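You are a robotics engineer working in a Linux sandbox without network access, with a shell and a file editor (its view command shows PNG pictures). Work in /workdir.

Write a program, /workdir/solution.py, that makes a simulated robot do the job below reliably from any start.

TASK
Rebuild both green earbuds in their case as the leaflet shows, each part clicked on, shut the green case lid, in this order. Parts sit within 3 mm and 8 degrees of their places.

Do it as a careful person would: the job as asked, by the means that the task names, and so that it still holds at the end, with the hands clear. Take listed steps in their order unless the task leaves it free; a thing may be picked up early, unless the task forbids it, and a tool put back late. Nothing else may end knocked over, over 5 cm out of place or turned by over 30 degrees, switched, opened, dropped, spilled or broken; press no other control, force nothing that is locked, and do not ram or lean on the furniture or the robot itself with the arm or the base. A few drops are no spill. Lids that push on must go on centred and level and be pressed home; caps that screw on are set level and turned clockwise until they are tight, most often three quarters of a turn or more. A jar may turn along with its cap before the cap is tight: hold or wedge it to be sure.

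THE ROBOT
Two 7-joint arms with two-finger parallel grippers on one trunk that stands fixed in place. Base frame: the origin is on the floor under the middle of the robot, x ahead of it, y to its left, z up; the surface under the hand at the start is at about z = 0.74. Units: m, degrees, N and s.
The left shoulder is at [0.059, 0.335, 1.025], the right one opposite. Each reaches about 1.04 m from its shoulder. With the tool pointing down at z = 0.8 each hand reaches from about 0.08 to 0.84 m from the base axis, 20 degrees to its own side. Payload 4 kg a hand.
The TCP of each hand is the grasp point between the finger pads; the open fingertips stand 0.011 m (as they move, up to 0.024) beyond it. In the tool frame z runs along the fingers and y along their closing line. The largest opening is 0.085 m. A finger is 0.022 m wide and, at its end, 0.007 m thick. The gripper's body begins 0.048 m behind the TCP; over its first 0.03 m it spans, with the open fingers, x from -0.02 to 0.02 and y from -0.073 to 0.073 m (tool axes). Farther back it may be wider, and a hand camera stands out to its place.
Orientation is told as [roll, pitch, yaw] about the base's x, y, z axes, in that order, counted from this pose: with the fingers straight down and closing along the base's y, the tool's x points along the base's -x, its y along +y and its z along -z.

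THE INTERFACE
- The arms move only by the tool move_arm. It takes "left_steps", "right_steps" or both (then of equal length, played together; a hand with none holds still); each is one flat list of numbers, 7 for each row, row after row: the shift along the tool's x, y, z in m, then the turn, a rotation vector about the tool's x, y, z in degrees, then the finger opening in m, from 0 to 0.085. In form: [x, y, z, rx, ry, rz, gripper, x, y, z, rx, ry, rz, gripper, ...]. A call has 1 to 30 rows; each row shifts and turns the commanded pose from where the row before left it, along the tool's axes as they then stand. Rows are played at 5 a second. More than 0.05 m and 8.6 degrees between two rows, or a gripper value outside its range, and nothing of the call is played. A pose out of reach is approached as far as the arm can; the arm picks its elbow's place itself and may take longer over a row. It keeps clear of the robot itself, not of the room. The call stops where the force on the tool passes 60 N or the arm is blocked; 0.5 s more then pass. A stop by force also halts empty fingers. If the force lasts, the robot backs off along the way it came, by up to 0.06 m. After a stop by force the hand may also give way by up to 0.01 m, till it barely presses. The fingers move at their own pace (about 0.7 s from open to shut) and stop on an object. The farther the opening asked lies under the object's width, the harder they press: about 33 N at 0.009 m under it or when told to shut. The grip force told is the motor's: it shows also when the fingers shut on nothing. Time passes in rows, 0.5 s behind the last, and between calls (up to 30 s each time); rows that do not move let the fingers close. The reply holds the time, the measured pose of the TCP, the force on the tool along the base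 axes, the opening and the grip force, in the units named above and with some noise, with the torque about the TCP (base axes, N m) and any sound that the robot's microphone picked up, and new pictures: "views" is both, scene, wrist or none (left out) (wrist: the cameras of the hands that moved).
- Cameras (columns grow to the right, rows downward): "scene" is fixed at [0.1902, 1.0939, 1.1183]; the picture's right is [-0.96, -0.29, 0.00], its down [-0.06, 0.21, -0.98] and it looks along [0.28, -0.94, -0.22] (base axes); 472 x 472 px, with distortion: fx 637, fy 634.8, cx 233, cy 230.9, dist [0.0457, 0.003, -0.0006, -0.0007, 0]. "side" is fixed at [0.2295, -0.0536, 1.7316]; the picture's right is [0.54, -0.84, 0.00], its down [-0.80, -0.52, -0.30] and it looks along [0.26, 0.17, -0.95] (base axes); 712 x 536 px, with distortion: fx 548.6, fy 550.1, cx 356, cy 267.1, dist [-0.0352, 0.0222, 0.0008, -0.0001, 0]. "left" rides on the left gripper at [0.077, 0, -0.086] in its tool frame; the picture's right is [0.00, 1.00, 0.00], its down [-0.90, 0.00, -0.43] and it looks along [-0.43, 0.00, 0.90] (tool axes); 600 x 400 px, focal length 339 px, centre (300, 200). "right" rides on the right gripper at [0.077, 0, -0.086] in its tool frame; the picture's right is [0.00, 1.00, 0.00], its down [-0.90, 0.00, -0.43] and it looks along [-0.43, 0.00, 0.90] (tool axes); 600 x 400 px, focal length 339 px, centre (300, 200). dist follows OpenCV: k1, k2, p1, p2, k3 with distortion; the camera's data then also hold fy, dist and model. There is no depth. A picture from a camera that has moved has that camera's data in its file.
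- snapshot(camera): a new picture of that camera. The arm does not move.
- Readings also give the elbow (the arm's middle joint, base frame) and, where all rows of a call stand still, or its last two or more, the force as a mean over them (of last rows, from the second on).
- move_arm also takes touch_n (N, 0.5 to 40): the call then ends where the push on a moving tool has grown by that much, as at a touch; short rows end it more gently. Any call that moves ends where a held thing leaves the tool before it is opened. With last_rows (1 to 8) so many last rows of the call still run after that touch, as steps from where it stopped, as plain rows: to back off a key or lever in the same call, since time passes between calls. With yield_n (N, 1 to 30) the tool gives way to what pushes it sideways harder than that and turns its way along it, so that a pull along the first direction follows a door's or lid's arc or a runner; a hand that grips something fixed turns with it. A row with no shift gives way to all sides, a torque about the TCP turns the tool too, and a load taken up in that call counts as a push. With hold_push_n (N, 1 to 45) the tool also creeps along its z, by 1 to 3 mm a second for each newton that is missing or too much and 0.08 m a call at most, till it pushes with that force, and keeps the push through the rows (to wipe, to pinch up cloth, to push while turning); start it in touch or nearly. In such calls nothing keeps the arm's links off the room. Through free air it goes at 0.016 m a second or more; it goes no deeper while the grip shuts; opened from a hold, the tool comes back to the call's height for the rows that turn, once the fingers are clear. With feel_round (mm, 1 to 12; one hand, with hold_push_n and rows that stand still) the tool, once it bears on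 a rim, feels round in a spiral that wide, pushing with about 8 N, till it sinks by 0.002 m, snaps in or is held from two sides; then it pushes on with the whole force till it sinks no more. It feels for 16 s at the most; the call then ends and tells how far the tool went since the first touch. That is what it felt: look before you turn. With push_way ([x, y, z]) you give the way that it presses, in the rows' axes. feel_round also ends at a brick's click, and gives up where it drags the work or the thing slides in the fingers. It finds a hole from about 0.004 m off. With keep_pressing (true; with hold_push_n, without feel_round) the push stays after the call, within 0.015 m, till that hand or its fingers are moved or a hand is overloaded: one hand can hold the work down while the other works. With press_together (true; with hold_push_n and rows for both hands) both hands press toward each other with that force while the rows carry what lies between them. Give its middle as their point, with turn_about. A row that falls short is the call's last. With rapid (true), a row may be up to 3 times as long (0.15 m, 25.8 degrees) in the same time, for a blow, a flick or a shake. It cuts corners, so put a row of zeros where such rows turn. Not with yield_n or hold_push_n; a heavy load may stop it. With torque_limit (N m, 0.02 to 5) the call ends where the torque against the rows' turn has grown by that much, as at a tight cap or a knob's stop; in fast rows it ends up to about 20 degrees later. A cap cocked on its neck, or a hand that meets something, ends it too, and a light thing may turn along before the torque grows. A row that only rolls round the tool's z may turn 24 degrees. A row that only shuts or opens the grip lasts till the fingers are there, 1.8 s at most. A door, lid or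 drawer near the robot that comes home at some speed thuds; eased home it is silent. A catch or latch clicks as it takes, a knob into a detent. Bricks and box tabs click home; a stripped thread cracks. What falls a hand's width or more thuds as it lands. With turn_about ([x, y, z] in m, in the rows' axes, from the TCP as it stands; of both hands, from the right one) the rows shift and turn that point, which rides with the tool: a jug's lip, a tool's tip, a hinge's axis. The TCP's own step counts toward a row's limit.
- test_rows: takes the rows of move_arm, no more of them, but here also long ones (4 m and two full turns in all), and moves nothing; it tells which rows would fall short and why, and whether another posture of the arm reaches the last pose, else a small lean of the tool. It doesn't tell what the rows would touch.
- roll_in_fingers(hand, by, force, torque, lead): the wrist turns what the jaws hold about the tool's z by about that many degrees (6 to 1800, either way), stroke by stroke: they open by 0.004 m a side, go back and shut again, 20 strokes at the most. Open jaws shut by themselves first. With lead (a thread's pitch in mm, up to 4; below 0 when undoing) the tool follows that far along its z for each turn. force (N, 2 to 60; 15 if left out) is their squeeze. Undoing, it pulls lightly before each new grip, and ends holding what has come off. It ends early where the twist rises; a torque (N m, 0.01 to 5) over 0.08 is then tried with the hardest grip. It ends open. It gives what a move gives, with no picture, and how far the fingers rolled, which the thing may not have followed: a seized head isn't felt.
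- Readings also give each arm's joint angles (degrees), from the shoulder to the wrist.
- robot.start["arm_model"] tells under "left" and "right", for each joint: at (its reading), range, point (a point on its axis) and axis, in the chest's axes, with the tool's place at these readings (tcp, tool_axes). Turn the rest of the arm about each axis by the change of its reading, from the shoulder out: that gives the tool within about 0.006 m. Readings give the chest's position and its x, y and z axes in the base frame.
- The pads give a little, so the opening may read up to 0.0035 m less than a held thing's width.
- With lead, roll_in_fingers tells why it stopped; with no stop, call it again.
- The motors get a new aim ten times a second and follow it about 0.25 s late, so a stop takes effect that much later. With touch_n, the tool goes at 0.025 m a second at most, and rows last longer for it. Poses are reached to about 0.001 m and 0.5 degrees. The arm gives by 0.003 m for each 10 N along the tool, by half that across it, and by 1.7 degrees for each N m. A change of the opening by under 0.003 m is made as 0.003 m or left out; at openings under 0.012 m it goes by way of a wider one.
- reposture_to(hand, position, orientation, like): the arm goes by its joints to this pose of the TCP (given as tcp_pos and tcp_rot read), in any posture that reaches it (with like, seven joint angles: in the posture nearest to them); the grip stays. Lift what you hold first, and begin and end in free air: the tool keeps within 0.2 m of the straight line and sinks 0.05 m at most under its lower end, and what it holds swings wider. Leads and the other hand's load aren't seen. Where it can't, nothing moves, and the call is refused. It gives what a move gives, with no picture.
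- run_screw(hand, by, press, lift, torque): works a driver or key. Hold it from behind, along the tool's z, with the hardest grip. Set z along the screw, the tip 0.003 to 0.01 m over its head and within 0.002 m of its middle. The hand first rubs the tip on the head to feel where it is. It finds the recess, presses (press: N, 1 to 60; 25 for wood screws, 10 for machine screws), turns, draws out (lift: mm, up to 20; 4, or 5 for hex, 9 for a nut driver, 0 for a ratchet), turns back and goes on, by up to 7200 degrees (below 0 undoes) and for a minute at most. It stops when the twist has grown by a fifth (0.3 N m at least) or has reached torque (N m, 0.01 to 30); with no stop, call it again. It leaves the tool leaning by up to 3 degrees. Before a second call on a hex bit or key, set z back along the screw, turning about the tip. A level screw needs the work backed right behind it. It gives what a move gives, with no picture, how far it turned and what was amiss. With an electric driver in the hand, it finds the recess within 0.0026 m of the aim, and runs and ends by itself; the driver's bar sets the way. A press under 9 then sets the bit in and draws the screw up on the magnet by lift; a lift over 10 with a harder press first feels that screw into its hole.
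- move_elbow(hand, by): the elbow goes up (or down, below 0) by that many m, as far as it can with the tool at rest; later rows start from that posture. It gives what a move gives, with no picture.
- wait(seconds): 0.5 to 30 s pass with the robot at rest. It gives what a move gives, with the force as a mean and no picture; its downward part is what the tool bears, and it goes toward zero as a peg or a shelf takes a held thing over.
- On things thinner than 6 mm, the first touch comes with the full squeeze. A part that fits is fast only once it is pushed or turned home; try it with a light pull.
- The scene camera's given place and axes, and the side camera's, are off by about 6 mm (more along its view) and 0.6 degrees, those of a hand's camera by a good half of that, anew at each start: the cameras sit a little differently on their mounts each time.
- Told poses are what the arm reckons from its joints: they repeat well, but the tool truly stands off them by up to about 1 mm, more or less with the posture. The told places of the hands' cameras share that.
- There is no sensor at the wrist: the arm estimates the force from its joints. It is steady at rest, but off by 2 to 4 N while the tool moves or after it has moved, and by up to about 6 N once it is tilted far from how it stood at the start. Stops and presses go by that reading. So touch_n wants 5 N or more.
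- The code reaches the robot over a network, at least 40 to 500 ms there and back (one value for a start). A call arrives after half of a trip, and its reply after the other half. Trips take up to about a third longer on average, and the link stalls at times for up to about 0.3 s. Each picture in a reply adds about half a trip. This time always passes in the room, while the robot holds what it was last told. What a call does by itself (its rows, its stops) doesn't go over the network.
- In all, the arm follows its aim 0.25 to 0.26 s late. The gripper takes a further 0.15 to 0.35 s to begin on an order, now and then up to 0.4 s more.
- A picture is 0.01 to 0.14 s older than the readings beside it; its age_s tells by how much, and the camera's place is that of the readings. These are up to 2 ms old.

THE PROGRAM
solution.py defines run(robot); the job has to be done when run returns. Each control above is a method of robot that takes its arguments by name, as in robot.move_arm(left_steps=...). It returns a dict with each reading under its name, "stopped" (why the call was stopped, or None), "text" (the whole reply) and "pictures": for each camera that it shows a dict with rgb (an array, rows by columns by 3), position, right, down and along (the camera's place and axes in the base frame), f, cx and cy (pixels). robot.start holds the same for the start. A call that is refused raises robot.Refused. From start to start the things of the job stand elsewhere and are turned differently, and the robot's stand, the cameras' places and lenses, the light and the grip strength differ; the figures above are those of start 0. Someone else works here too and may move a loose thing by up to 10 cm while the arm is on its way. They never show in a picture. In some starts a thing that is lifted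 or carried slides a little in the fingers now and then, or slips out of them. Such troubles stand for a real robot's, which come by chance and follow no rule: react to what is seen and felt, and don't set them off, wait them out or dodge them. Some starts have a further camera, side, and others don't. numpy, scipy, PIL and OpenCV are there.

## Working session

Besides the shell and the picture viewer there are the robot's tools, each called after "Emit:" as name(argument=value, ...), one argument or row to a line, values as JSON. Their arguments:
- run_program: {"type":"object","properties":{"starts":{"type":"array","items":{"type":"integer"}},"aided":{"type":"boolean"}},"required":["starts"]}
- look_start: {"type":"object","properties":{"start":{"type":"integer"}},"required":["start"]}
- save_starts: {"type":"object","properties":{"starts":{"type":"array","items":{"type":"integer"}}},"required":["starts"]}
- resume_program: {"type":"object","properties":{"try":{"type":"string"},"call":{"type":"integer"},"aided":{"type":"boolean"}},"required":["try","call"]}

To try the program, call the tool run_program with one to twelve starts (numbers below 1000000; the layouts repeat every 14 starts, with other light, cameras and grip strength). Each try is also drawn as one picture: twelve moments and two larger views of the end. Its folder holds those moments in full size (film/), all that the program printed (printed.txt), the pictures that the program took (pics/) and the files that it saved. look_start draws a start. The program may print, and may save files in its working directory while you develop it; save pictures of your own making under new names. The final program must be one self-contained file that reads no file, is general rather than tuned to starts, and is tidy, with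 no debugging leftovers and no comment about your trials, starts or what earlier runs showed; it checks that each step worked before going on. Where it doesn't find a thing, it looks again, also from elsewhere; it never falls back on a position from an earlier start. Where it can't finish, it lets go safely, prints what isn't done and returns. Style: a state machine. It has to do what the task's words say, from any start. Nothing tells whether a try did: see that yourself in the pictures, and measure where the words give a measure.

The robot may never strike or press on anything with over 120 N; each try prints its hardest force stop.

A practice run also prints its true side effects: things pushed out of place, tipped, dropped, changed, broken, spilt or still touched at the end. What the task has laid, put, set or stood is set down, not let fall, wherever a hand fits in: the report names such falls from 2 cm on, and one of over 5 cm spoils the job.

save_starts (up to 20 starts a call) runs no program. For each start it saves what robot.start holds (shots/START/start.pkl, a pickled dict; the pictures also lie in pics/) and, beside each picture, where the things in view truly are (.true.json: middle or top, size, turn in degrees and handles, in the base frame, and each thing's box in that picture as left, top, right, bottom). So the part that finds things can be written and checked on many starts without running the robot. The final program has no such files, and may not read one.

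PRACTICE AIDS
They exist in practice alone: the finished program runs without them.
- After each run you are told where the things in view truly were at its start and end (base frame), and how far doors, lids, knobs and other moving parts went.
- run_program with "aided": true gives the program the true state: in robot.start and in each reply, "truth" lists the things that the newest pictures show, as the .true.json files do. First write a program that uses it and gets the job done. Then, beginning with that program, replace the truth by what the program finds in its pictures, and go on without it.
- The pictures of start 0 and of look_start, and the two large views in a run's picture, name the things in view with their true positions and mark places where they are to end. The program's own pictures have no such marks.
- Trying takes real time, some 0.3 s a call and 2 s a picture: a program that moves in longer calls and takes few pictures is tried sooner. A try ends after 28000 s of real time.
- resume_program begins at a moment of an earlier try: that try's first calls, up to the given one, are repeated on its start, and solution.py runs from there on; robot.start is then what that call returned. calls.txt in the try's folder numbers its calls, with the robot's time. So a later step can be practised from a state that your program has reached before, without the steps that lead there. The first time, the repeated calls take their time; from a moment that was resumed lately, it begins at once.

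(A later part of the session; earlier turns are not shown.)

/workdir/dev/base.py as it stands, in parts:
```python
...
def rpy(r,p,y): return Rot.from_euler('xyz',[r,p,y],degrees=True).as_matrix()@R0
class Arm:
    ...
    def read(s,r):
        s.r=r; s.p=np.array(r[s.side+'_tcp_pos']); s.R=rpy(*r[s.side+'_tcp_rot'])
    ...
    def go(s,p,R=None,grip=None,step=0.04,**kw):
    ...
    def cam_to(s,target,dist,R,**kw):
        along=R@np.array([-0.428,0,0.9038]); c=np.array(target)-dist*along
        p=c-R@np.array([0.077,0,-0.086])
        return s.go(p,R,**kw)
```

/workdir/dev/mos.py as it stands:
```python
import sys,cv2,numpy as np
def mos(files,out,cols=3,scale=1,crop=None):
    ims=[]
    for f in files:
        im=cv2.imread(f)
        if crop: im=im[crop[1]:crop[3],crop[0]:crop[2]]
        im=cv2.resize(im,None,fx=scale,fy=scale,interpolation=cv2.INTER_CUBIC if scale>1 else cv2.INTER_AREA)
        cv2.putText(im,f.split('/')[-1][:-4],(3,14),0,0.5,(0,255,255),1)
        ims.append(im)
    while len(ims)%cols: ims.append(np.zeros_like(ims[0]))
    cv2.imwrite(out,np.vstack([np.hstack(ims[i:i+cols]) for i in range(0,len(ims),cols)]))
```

View /workdir/v/a.png

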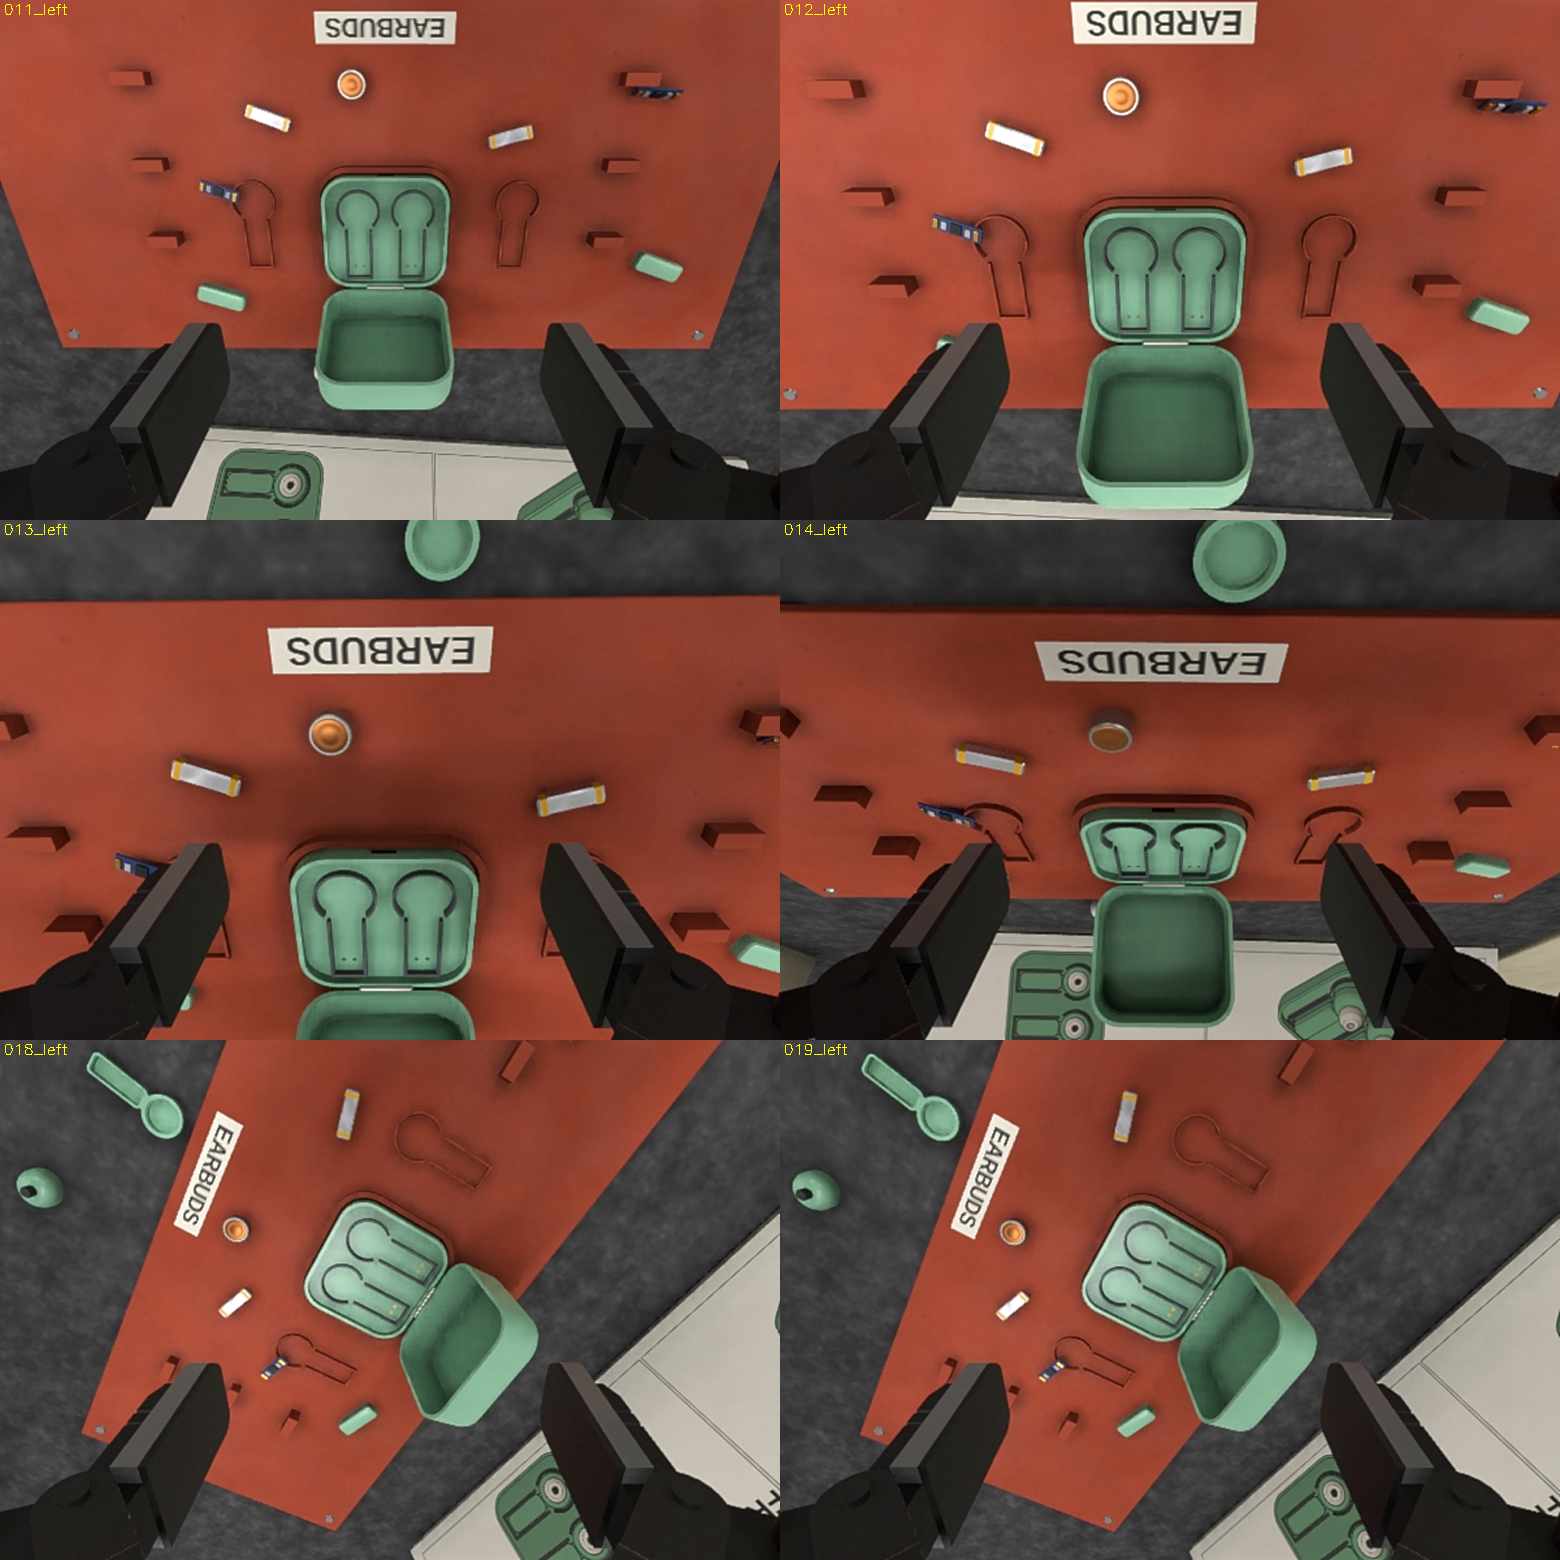

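View /workdir/v/b.png

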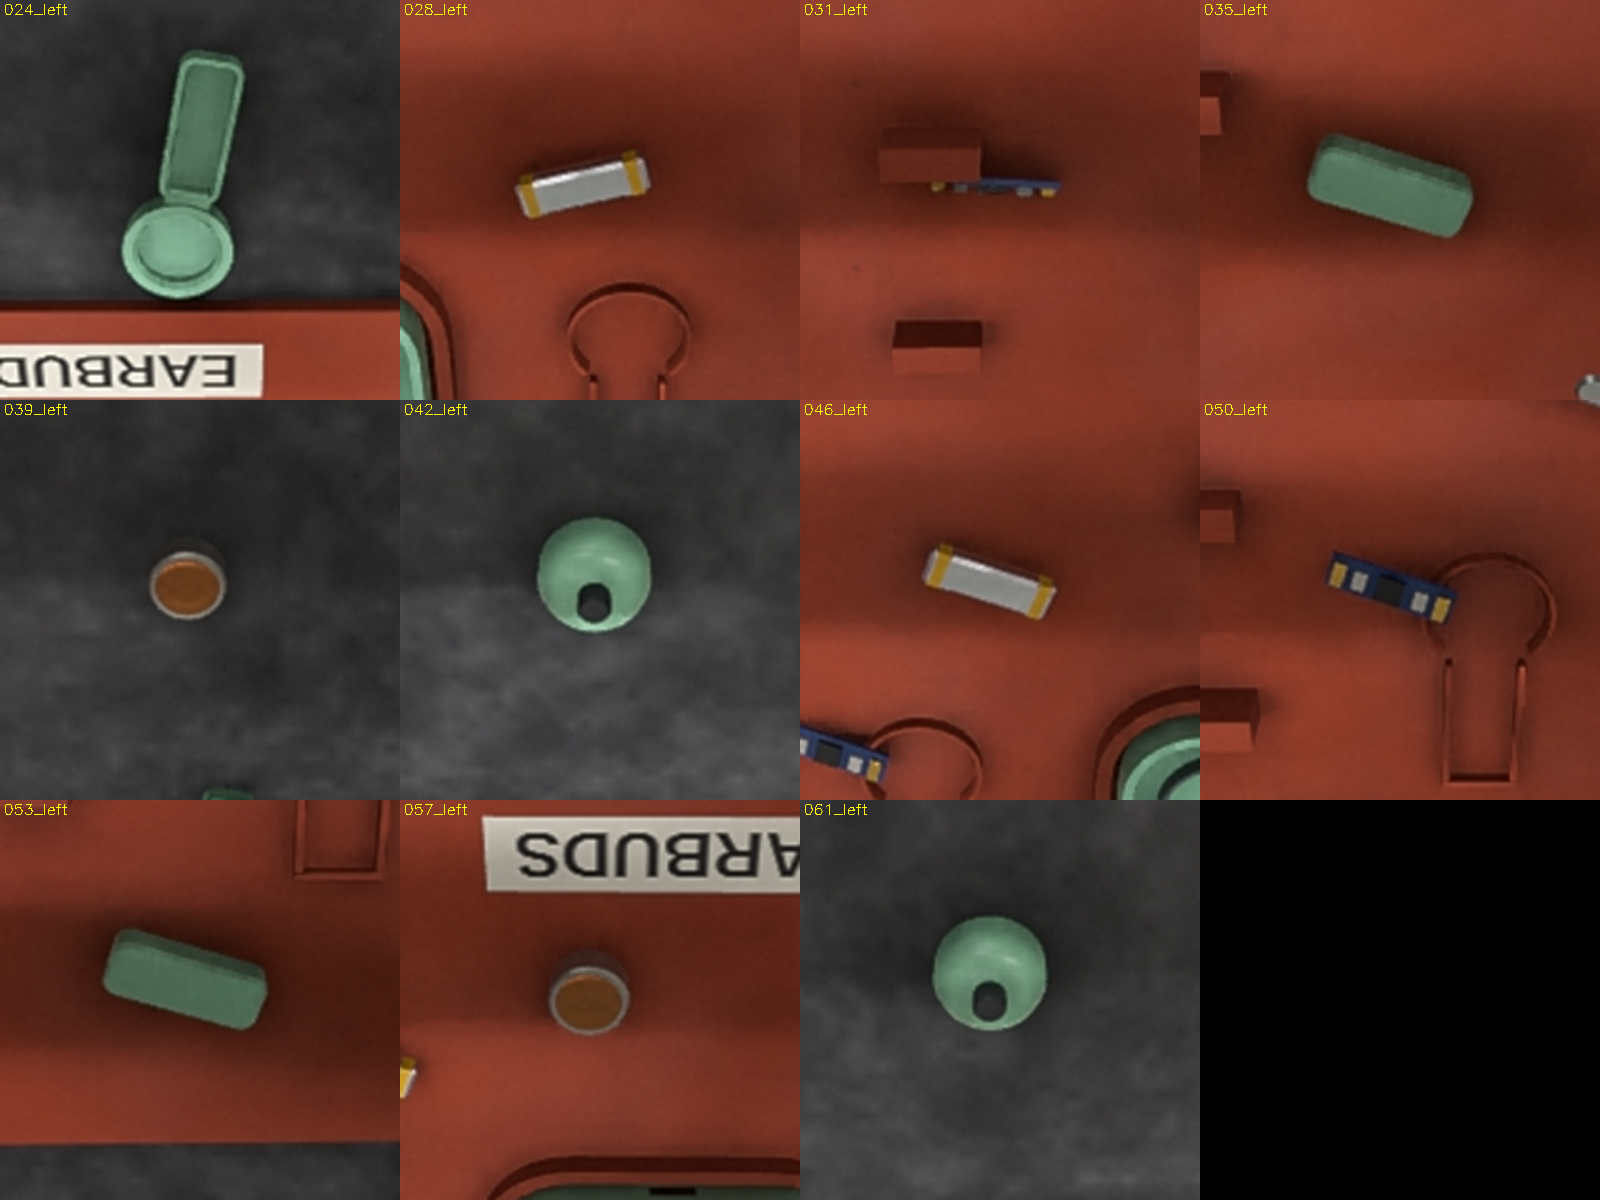

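View /workdir/v/c.png

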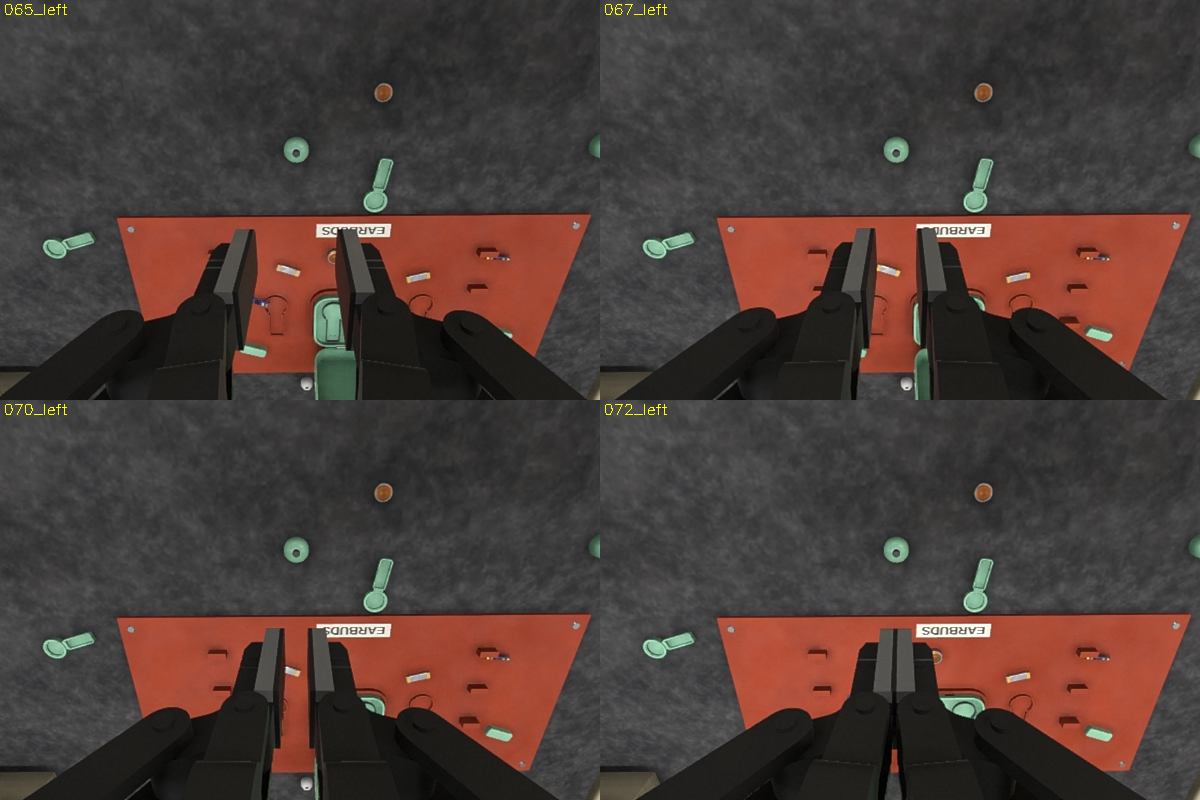

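```bash
cd /workdir; python3 - <<'E'
import pickle
for i in range(14):
    d=pickle.load(open(f'shots/{i}/start.pkl','rb'))
    print(i,list(d['pictures']),d['left_tcp_pos'],d['right_tcp_pos'],d['left_joint angles'],[(d['pictures'][c]['f'],d['pictures'][c].get('dist')) for c in ('left','right')])
E
cat dev/base.py > solution.py; cat >> solution.py <<'E'
def run(robot):
    things=robot.start['truth']
    L=Arm(robot,'left'); Rr=Arm(robot,'right')
    Rr.go(Rr.p+[0,-0.1,0.05])
    c=np.array([0.608,0.03,0.748])
    # leaflet close
    R=rpy(0,-35,0)
    for dy,z,x in ((0.02,0.915,0.75),(-0.04,0.915,0.75),(0.10,0.915,0.75),(0.02,0.86,0.715),(-0.05,0.86,0.715),(0.11,0.86,0.715)):
        r=L.go([x,0.03+dy,z],R,views='wrist'); print(r['left_tcp_pos'],r['left_wrist_force'])
    L.go([0.6,0.05,0.92],rpy(0,0,0))
    for yaw in (0,45,90,135):
        L.go([0.58,0.06,0.87],rpy(0,0,yaw))
        for pitch,d in ((0,0.16),(20,0.17),(-25,0.14)):
            r=L.cam_to(c,d,rpy(0,pitch,yaw),views='wrist'); print(yaw,pitch,r['left_tcp_pos'],r['left_tcp_rot'],r['left_joint angles'])
        L.go([0.58,0.06,0.87],rpy(0,0,yaw))
    L.go([0.5,0.03,0.87],rpy(0,0,0))
    L.go([0.58,0.03,0.80],rpy(0,-42,0),views='wrist')
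    L.go([0.595,0.03,0.78],rpy(0,-20,0),views='wrist')
    L.go([0.595,0.03,0.775],rpy(0,0,0),views='wrist')
    L.go([0.56,0.03,0.87],rpy(0,0,0))
    for y in (-0.08,0.14):
        L.go([0.61,y,0.85],rpy(0,0,0),views='wrist')
E
```

```text
0 ['scene', 'right', 'left', 'side'] [0.5079, 0.1932, 0.9948] [0.5069, -0.1952, 1.0185] [-9.7, 30.2, -42.7, 84.3, 20.8, 73.5, 145.0] [(339.2, None), (339.2, None)]
1 ['scene', 'right', 'left', 'side'] [0.518, 0.1644, 1.015] [0.454, -0.2998, 1.0493] [-4.4, 31.5, -41.3, 77.7, 20.6, 78.4, 143.2] [(339.2, None), (339.2, None)]
2 ['scene', 'right', 'left', 'side'] [0.5092, 0.193, 0.9832] [0.4313, -0.1588, 1.0597] [-11.6, 32.1, -46.5, 85.5, 23.9, 72.6, 142.3] [(339.2, None), (339.2, None)]
3 ['scene', 'right', 'left', 'side'] [0.4483, 0.1034, 1.0753] [0.499, -0.2152, 1.0304] [13.3, 21.2, -25.4, 77.1, 9.0, 83.8, 141.8] [(339.2, None), (339.2, None)]
4 ['scene', 'right', 'left', 'side'] [0.496, 0.2215, 1.0229] [0.5174, -0.1659, 0.992] [-19.7, 29.6, -54.1, 84.2, 24.1, 78.4, 144.3] [(339.2, None), (339.2, None)]
5 ['scene', 'right', 'left', 'side'] [0.4985, 0.2164, 1.0104] [0.5031, -0.2054, 1.0559] [-11.4, 26.5, -39.6, 85.4, 17.2, 74.3, 150.1] [(339.2, None), (339.2, None)]
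6 ['scene', 'right', 'left', 'side'] [0.4271, 0.1717, 1.0751] [0.5003, -0.2135, 1.0347] [-5.0, 15.7, -37.5, 86.2, 9.7, 81.2, 147.3] [(339.2, None), (339.2, None)]
7 ['scene', 'right', 'left', 'side'] [0.5297, 0.3352, 0.9817] [0.4314, -0.1588, 1.0516] [-40.1, 48.5, -80.2, 85.1, 47.9, 86.1, 140.3] [(339.2, None), (339.2, None)]
8 ['scene', 'right', 'left', 'side'] [0.4558, 0.0596, 0.9801] [0.4698, -0.2729, 1.0773] [21.1, 27.9, -20.5, 84.2, 10.1, 69.7, 137.1] [(339.2, None), (339.2, None)]
9 ['scene', 'right', 'left', 'side'] [0.5548, 0.2917, 0.9855] [0.4288, -0.1655, 1.057] [-31.5, 48.6, -75.8, 79.0, 46.7, 86.8, 139.1] [(339.2, None), (339.2, None)]
10 ['scene', 'right', 'left', 'side'] [0.5161, 0.1696, 0.9831] [0.4938, -0.2279, 1.0226] [-5.6, 32.6, -41.5, 82.5, 21.9, 73.1, 142.3] [(339.2, None), (339.2, None)]
11 ['scene', 'right', 'left', 'side'] [0.4359, 0.1465, 1.0863] [0.4876, -0.2398, 1.0428] [-1.7, 18.6, -39.2, 81.1, 11.7, 84.3, 142.9] [(339.2, None), (339.2, None)]
12 ['scene', 'right', 'left', 'side'] [0.5193, 0.1594, 0.9895] [0.4953, -0.2239, 1.0647] [-1.2, 31.7, -35.9, 80.4, 18.8, 73.9, 144.2] [(339.2, None), (339.2, None)]
13 ['scene', 'right', 'left', 'side'] [0.5172, 0.1667, 0.9981] [0.4179, -0.1919, 1.0809] [-1.8, 30.5, -35.2, 80.4, 17.7, 74.6, 145.6] [(339.2, None), (339.2, None)]
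```

Emit:
run_program(
  starts=[0],
  aided=true,
)

```text
start 0: the program ran to its end; ended at 67 s after 35 calls; force stops 0; side effects: none; picture: runs/003_start0/film.png
truly, at the start (base frame, m): earbud body middle [0.527, -0.205, 0.742], turned -73.0 degrees; earbud body middle [0.477, 0.048, 0.742], turned -10.0 degrees; stick battery middle [0.561, 0.088, 0.746], turned -75.0 degrees; stem board middle [0.542, 0.151, 0.747], turned -94.0 degrees; stem lid middle [0.628, 0.173, 0.747], turned -110.0 degrees; earbud speaker middle [0.408, 0.044, 0.743], turned 81.0 degrees; earbud dome middle [0.446, 0.21, 0.747], turned 99.0 degrees; soft ear tip middle [0.625, -0.362, 0.745], turned -28.0 degrees; stick battery middle [0.553, -0.024, 0.746], turned -110.0 degrees; stem board middle [0.587, -0.052, 0.747], turned -106.0 degrees; stem lid middle [0.647, -0.059, 0.747], turned -109.0 degrees; earbud speaker middle [0.538, 0.015, 0.747], turned -101.0 degrees; earbud dome middle [0.448, -0.016, 0.747], turned -56.0 degrees; soft ear tip middle [0.701, -0.007, 0.744], turned 163.0 degrees; green case lid middle [0.661, 0.03, 0.777], turned to 106.0 degrees (shut 0.0, open 106.0); purple wide plug middle [0.58, -0.318, 0.744], turned -90.0 degrees
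truly, at the end (base frame, m): earbud body middle [0.527, -0.205, 0.742], turned -73.0 degrees; earbud body middle [0.477, 0.048, 0.742], turned -10.0 degrees; stick battery middle [0.561, 0.088, 0.746], turned -75.0 degrees; stem board middle [0.542, 0.151, 0.747], turned -94.0 degrees; stem lid middle [0.628, 0.173, 0.747], turned -110.0 degrees; earbud speaker middle [0.408, 0.044, 0.743], turned 81.0 degrees; earbud dome middle [0.446, 0.21, 0.747], turned 99.0 degrees; soft ear tip middle [0.625, -0.362, 0.745], turned -28.0 degrees; stick battery middle [0.553, -0.024, 0.746], turned -110.0 degrees; stem board middle [0.587, -0.052, 0.747], turned -106.0 degrees; stem lid middle [0.647, -0.059, 0.747], turned -109.0 degrees; earbud speaker middle [0.538, 0.015, 0.747], turned -101.0 degrees; earbud dome middle [0.448, -0.016, 0.747], turned -56.0 degrees; soft ear tip middle [0.701, -0.007, 0.744], turned 163.0 degrees; green case lid middle [0.662, 0.03, 0.777], turned to 106.0 degrees (shut 0.0, open 106.0); green earbud case middle [0.608, 0.03, 0.748], turned -90.0 degrees
truly, parts that move: green case lid turns from 0 (shut) to 106 (open) degrees: 106 at the start, 105.8 to 106 on the way, 106 at the end
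[0.7492, 0.0489, 0.9146] [-2.3, -1.4, 0.7]
[0.7509, -0.0088, 0.9154] [0.6, -0.9, 0.8]
[0.7502, 0.1292, 0.9149] [-2.2, -1.3, 1.7]
[0.7152, 0.0507, 0.8604] [-1.2, 1.0, 1.9]
[0.7145, -0.0198, 0.8605] [-0.8, -3.6, -0.7]
[0.7142, 0.1387, 0.8596] [-0.6, -1.0, 1.0]
0 0 [0.6166, 0.0306, 0.8057] [0.0, 0.2, 0.2] [14.3, 61.5, -34.8, 58.9, 32.6, 68.3, 133.8]
0 20 [0.6327, 0.0302, 0.8103] [-0.2, 17.6, -0.1] [23.7, 83.5, -35.4, 2.3, 27.3, 110.5, 153.3]
0 -25 [0.6058, 0.0294, 0.7931] [-0.2, -25.1, -0.3] [26.7, 48.2, -14.8, 92.2, 55.5, 30.5, 99.1]
45 0 [0.615, 0.0362, 0.8061] [0.1, -0.1, 44.9] [17.6, 58.6, -24.3, 60.7, 23.0, 65.0, 94.1]
45 20 [0.6259, 0.0481, 0.8114] [-0.4, 20.0, 44.9] [7.2, 67.5, -33.6, 45.8, 12.3, 78.5, 108.2]
45 -25 [0.6077, 0.0302, 0.7918] [0.1, -25.0, 45.2] [36.5, 56.6, -8.4, 70.0, 38.3, 58.5, 71.7]
90 0 [0.609, 0.0399, 0.8079] [0.0, -0.1, 90.0] [21.8, 55.9, -13.3, 63.0, 12.5, 62.4, 54.7]
90 20 [0.6085, 0.0559, 0.8094] [-0.2, 19.9, 89.8] [3.3, 53.8, -26.5, 76.6, 3.2, 45.9, 69.6]
90 -25 [0.6075, 0.029, 0.7911] [0.2, -24.9, 89.9] [37.4, 70.8, -2.4, 36.2, 21.4, 89.5, 48.1]
135 0 [0.6033, 0.0362, 0.8066] [0.0, 0.0, 134.9] [27.1, 54.7, -2.7, 64.3, 2.5, 61.1, 15.3]
135 20 [0.5874, 0.0482, 0.8101] [0.0, 19.9, 135.0] [18.4, 43.5, -9.6, 94.5, -0.8, 23.7, 21.4]
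135 -25 [0.6079, 0.0305, 0.7935] [-0.1, -21.1, 134.8] [31.1, 82.7, 1.5, 6.5, 4.0, 111.2, 15.3]
```

```bash
cd /workdir; python3 -c "
import sys,glob; sys.path.insert(0,'dev')
from mos import *
f=sorted(glob.glob('runs/003_start0/pics/*left.png'));print([x[-12:-9] for x in f])
ims=[cv2.resize(cv2.imread(x)[::-1,::-1],None,fx=1.5,fy=1.5,interpolation=cv2.INTER_CUBIC) for x in f[1:7]]
cv2.imwrite('v/a.png',np.vstack([np.hstack(ims[i:i+2]) for i in (0,2,4)]))
"
```

```text
['000', '002', '003', '004', '006', '007', '008', '012', '013', '015', '019', '020', '021', '025', '026', '028', '032', '033', '034', '039', '040', '042', '044', '046']
```

View /workdir/v/a.png

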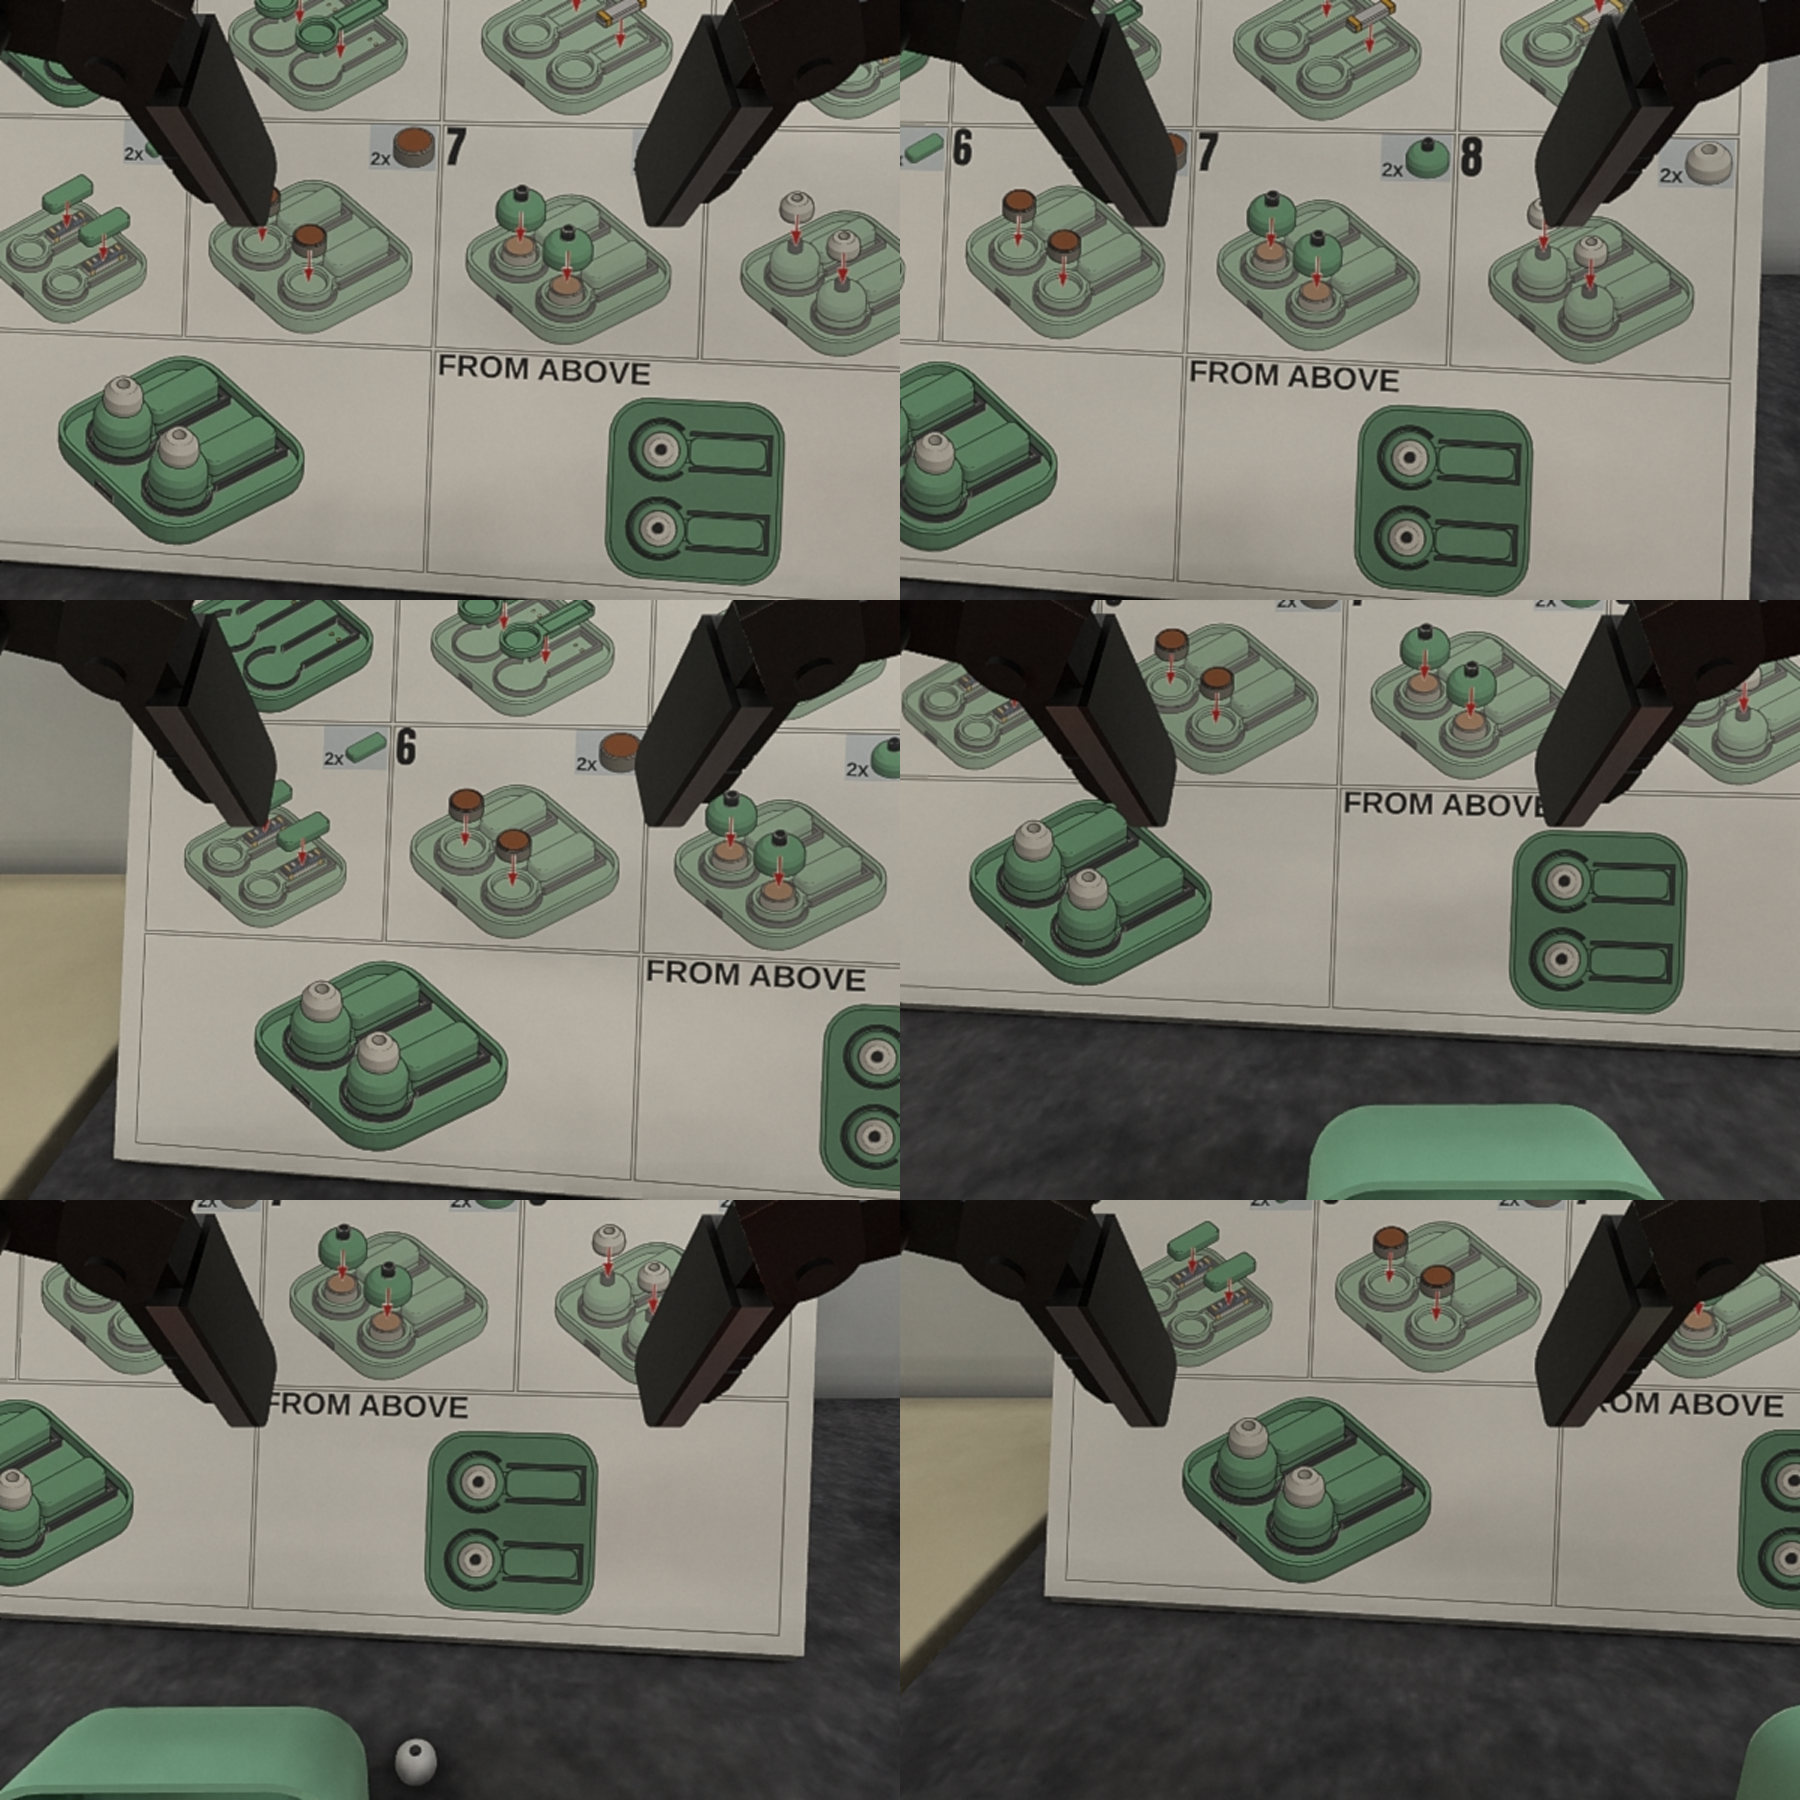

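```bash
cd /workdir; cat > dev/ba.py <<'E'
import cv2,json,glob,numpy as np,sys,pickle
from scipy.optimize import least_squares
from scipy.spatial.transform import Rotation as Rot
def load(f):
    j=json.load(open(f[:-4]+'.json')); R=np.array([j['right'],j['down'],j['along']]).T
    u,_,v=np.linalg.svd(R); return dict(f=f,im=cv2.imread(f),R=u@v,p=np.array(j['position']),K=(j['f'],j['cx'],j['cy']))
def corr(c,x):
    return c['R']@Rot.from_rotvec(x[:3]).as_matrix(), c['p']+c['R']@x[3:6]
def ray(c,x,uv):
    R,p=corr(c,x); f,cx,cy=c['K']
    d=np.c_[(uv[:,0]-cx)/f,(uv[:,1]-cy)/f,np.ones(len(uv))]@R.T
    return p,d/np.linalg.norm(d,axis=1)[:,None]
def proj(c,x,P):
    R,p=corr(c,x); f,cx,cy=c['K']; q=(P-p)@R
    return np.stack([cx+f*q[...,0]/q[...,2],cy+f*q[...,1]/q[...,2]],-1)
def ortho(c,x,centre,half,z,res=0.0001):
    n=int(2*half/res); g=(np.arange(n)-n/2+.5)*res
    X,Y=np.meshgrid(centre[0]-g,centre[1]-g,indexing='ij')
    uv=proj(c,x,np.stack([X,Y,np.full_like(X,z)],-1)).astype(np.float32)
    return cv2.remap(c['im'],uv[...,0],uv[...,1],cv2.INTER_CUBIC)
if __name__=='__main__':
    fs=sorted(glob.glob('runs/003_start0/pics/*left.png'))+sorted(glob.glob('runs/002_start0/pics/*left.png'))[1:24]
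    C=[load(f) for f in fs]
    sift=cv2.SIFT_create(contrastThreshold=0.02)
    for c in C:
        g=cv2.cvtColor(c['im'],cv2.COLOR_BGR2GRAY); m=np.full(g.shape,255,np.uint8); m[240:,:190]=0; m[240:,410:]=0
        k,d=sift.detectAndCompute(g,m); c['k']=np.array([p.pt for p in k])-0.25; c['d']=d
    bf=cv2.BFMatcher(); M=[]
    for i in range(len(C)):
        for j in range(i):
            m=[a for a,b in bf.knnMatch(C[i]['d'],C[j]['d'],k=2) if a.distance<0.6*b.distance]
            if len(m)>6 and np.linalg.norm(C[i]['p']-C[j]['p'])>0.02: M.append((i,j,C[i]['k'][[a.queryIdx for a in m]],C[j]['k'][[a.trainIdx for a in m]]))
    def res(x):
        out=[]
        for i,j,a,b in M:
            p,d=ray(C[i],x,a); q,e=ray(C[j],x,b); t=(q-p)/np.linalg.norm(q-p)
            n1=np.cross(t,d); n2=np.cross(t,e)
            out.append(np.sum(n1*e,1)/np.sqrt(np.sum(n1**2,1)+np.sum(n2**2,1))*339)
        return np.concatenate(out)
    x=np.zeros(6)
    for s in (5,1,0.4):
        x=least_squares(res,x,loss='cauchy',f_scale=s,x_scale=1e-3).x
    r=res(x); print(len(r),np.median(np.abs(r)),np.degrees(x[:3]),x[3:]*1000, np.median(np.abs(res(x*0))))
    np.save('dev/x0.npy',x)
E
python3 dev/ba.py; python3 - <<'E'
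import sys,glob; sys.path.insert(0,'dev')
from ba import *
x=np.load('dev/x0.npy')
fs=['012','013','025','026','032','042']
ims=[]
for n in fs:
    c=load(f'runs/003_start0/pics/{n}_left.png')
    o=ortho(c,x,(0.608,0.03),0.036,0.749,0.000125)
    for k in range(-30,31,10):
        t=int(288+k*8); cv2.line(o,(t,0),(t,575),(255,255,0),1) if k==0 else cv2.line(o,(t,0),(t,20),(255,255,0),1)
        cv2.line(o,(0,t),(575 if k==0 else 20,t),(255,255,0),1)
    ims.append(o)
cv2.imwrite('v/a.png',np.vstack([np.hstack(ims[:3]),np.hstack(ims[3:])]))
E
```

```text
16260 0.555596919761163 [ 0.02270329 -0.18325656  0.05180047] [1.95879595 3.22099672 3.078359  ] 1.0353769789788174
```

View /workdir/v/a.png

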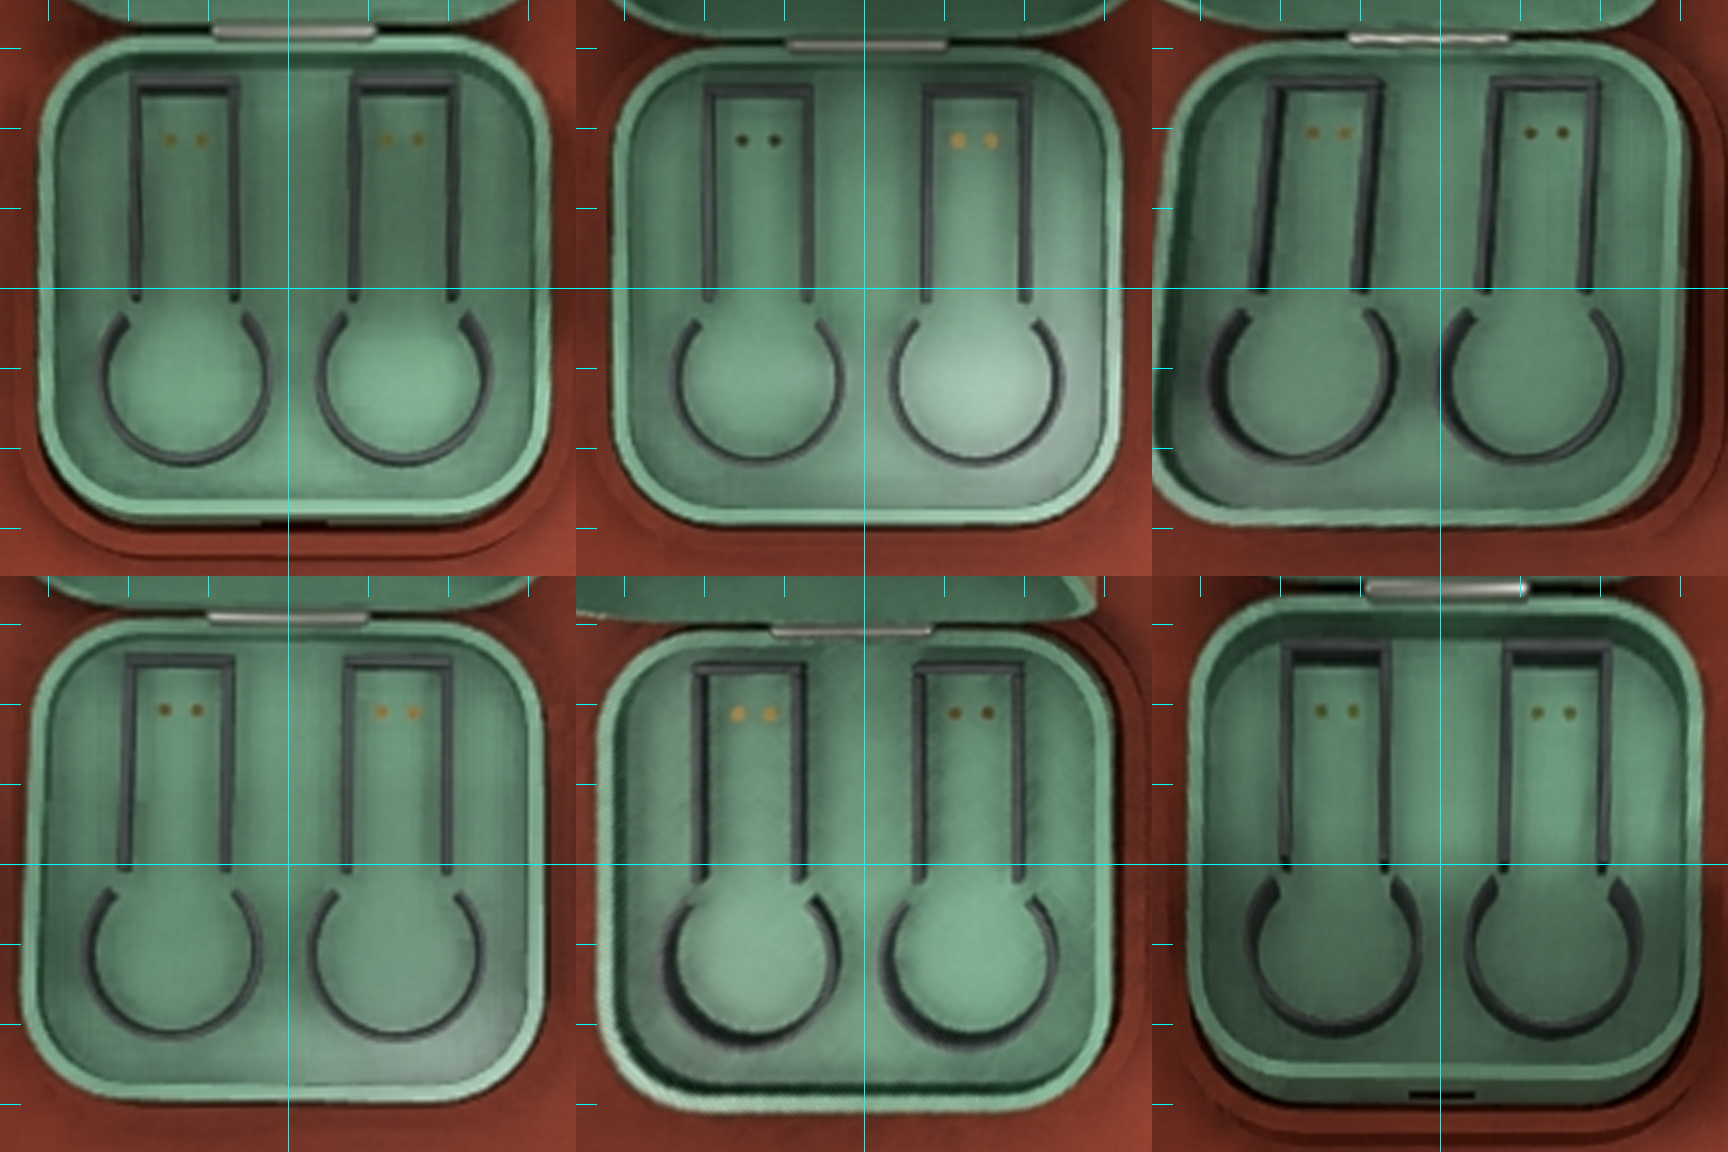

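```bash
cd /workdir; cat dev/base.py > solution.py; cat >> solution.py <<'E'
def show(tag,r,s='left'):
    print(tag,r['time'],r[s+'_tcp_pos'],r[s+'_tcp_rot'],r[s+'_wrist_force'],r[s+'_opening'],r[s+'_grip_force'],r['stopped'])
def run(robot):
    L=Arm(robot,'left')
    def mv(rows,**k):
        r=robot.move_arm(left_steps=[float(v) for row in rows for v in row],**k); L.read(r); return r
    def w(t=0.5):
        r=robot.wait(seconds=t); L.read(r); return r
    show('start',robot.start)
    r=mv([[0,-0.04,0.02,0,0,8,0.085]]*3); show('a',r)
    for i in range(3): show('w',w())
    r=mv([[0,0,0,0,0,-8,0.085]]*3); show('b',r)
    r=mv([[0,0,0.04,0,0,0,0.085]]*2); show('c',r)
    r=mv([[0,0,0.0,0,0,0,0.085]]*1); show('c0',r)
    r=mv([[0,0,0.0,0,0,0,0.085]]*1); show('c0',r)
    for i in range(2): show('w',w())
    L.go([0.54,0.10,0.80],rpy(0,0,0)); show('w',w(1))
    r=L.go([0.535,0.06,0.80],rpy(0,0,0)); show('w',w(1))
    for g in (0.0,0.008,0.014,0.022):
        show('g',mv([[0,0,0,0,0,0,g]])); show('w',w())
        d=L.p[2]-0.773
        show('dn',mv([[0,0,d,0,0,0,g]]+[[0,0,0,0,0,0,g]]*2))
        r=mv([[0,0,0.001,0,0,0,g]]*12,touch_n=6); show('touch',r); 
        if g==0: print(r['text'])
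        show('w',w())
        for i in range(4):
            show('p',mv([[0,0,0.001,0,0,0,g]]+[[0,0,0,0,0,0,g]]*3))
        for i in range(7):
            show('u',mv([[0,0,-0.001,0,0,0,g]]+[[0,0,0,0,0,0,g]]*3))
        show('up',mv([[0,0,-0.02,0,0,0,g]]+[[0,0,0,0,0,0,g]]*3))
    print(robot.test_rows(left_steps=[-0.3,0,0,0,0,0,0.02]))
E
```

```text
(no output)
```

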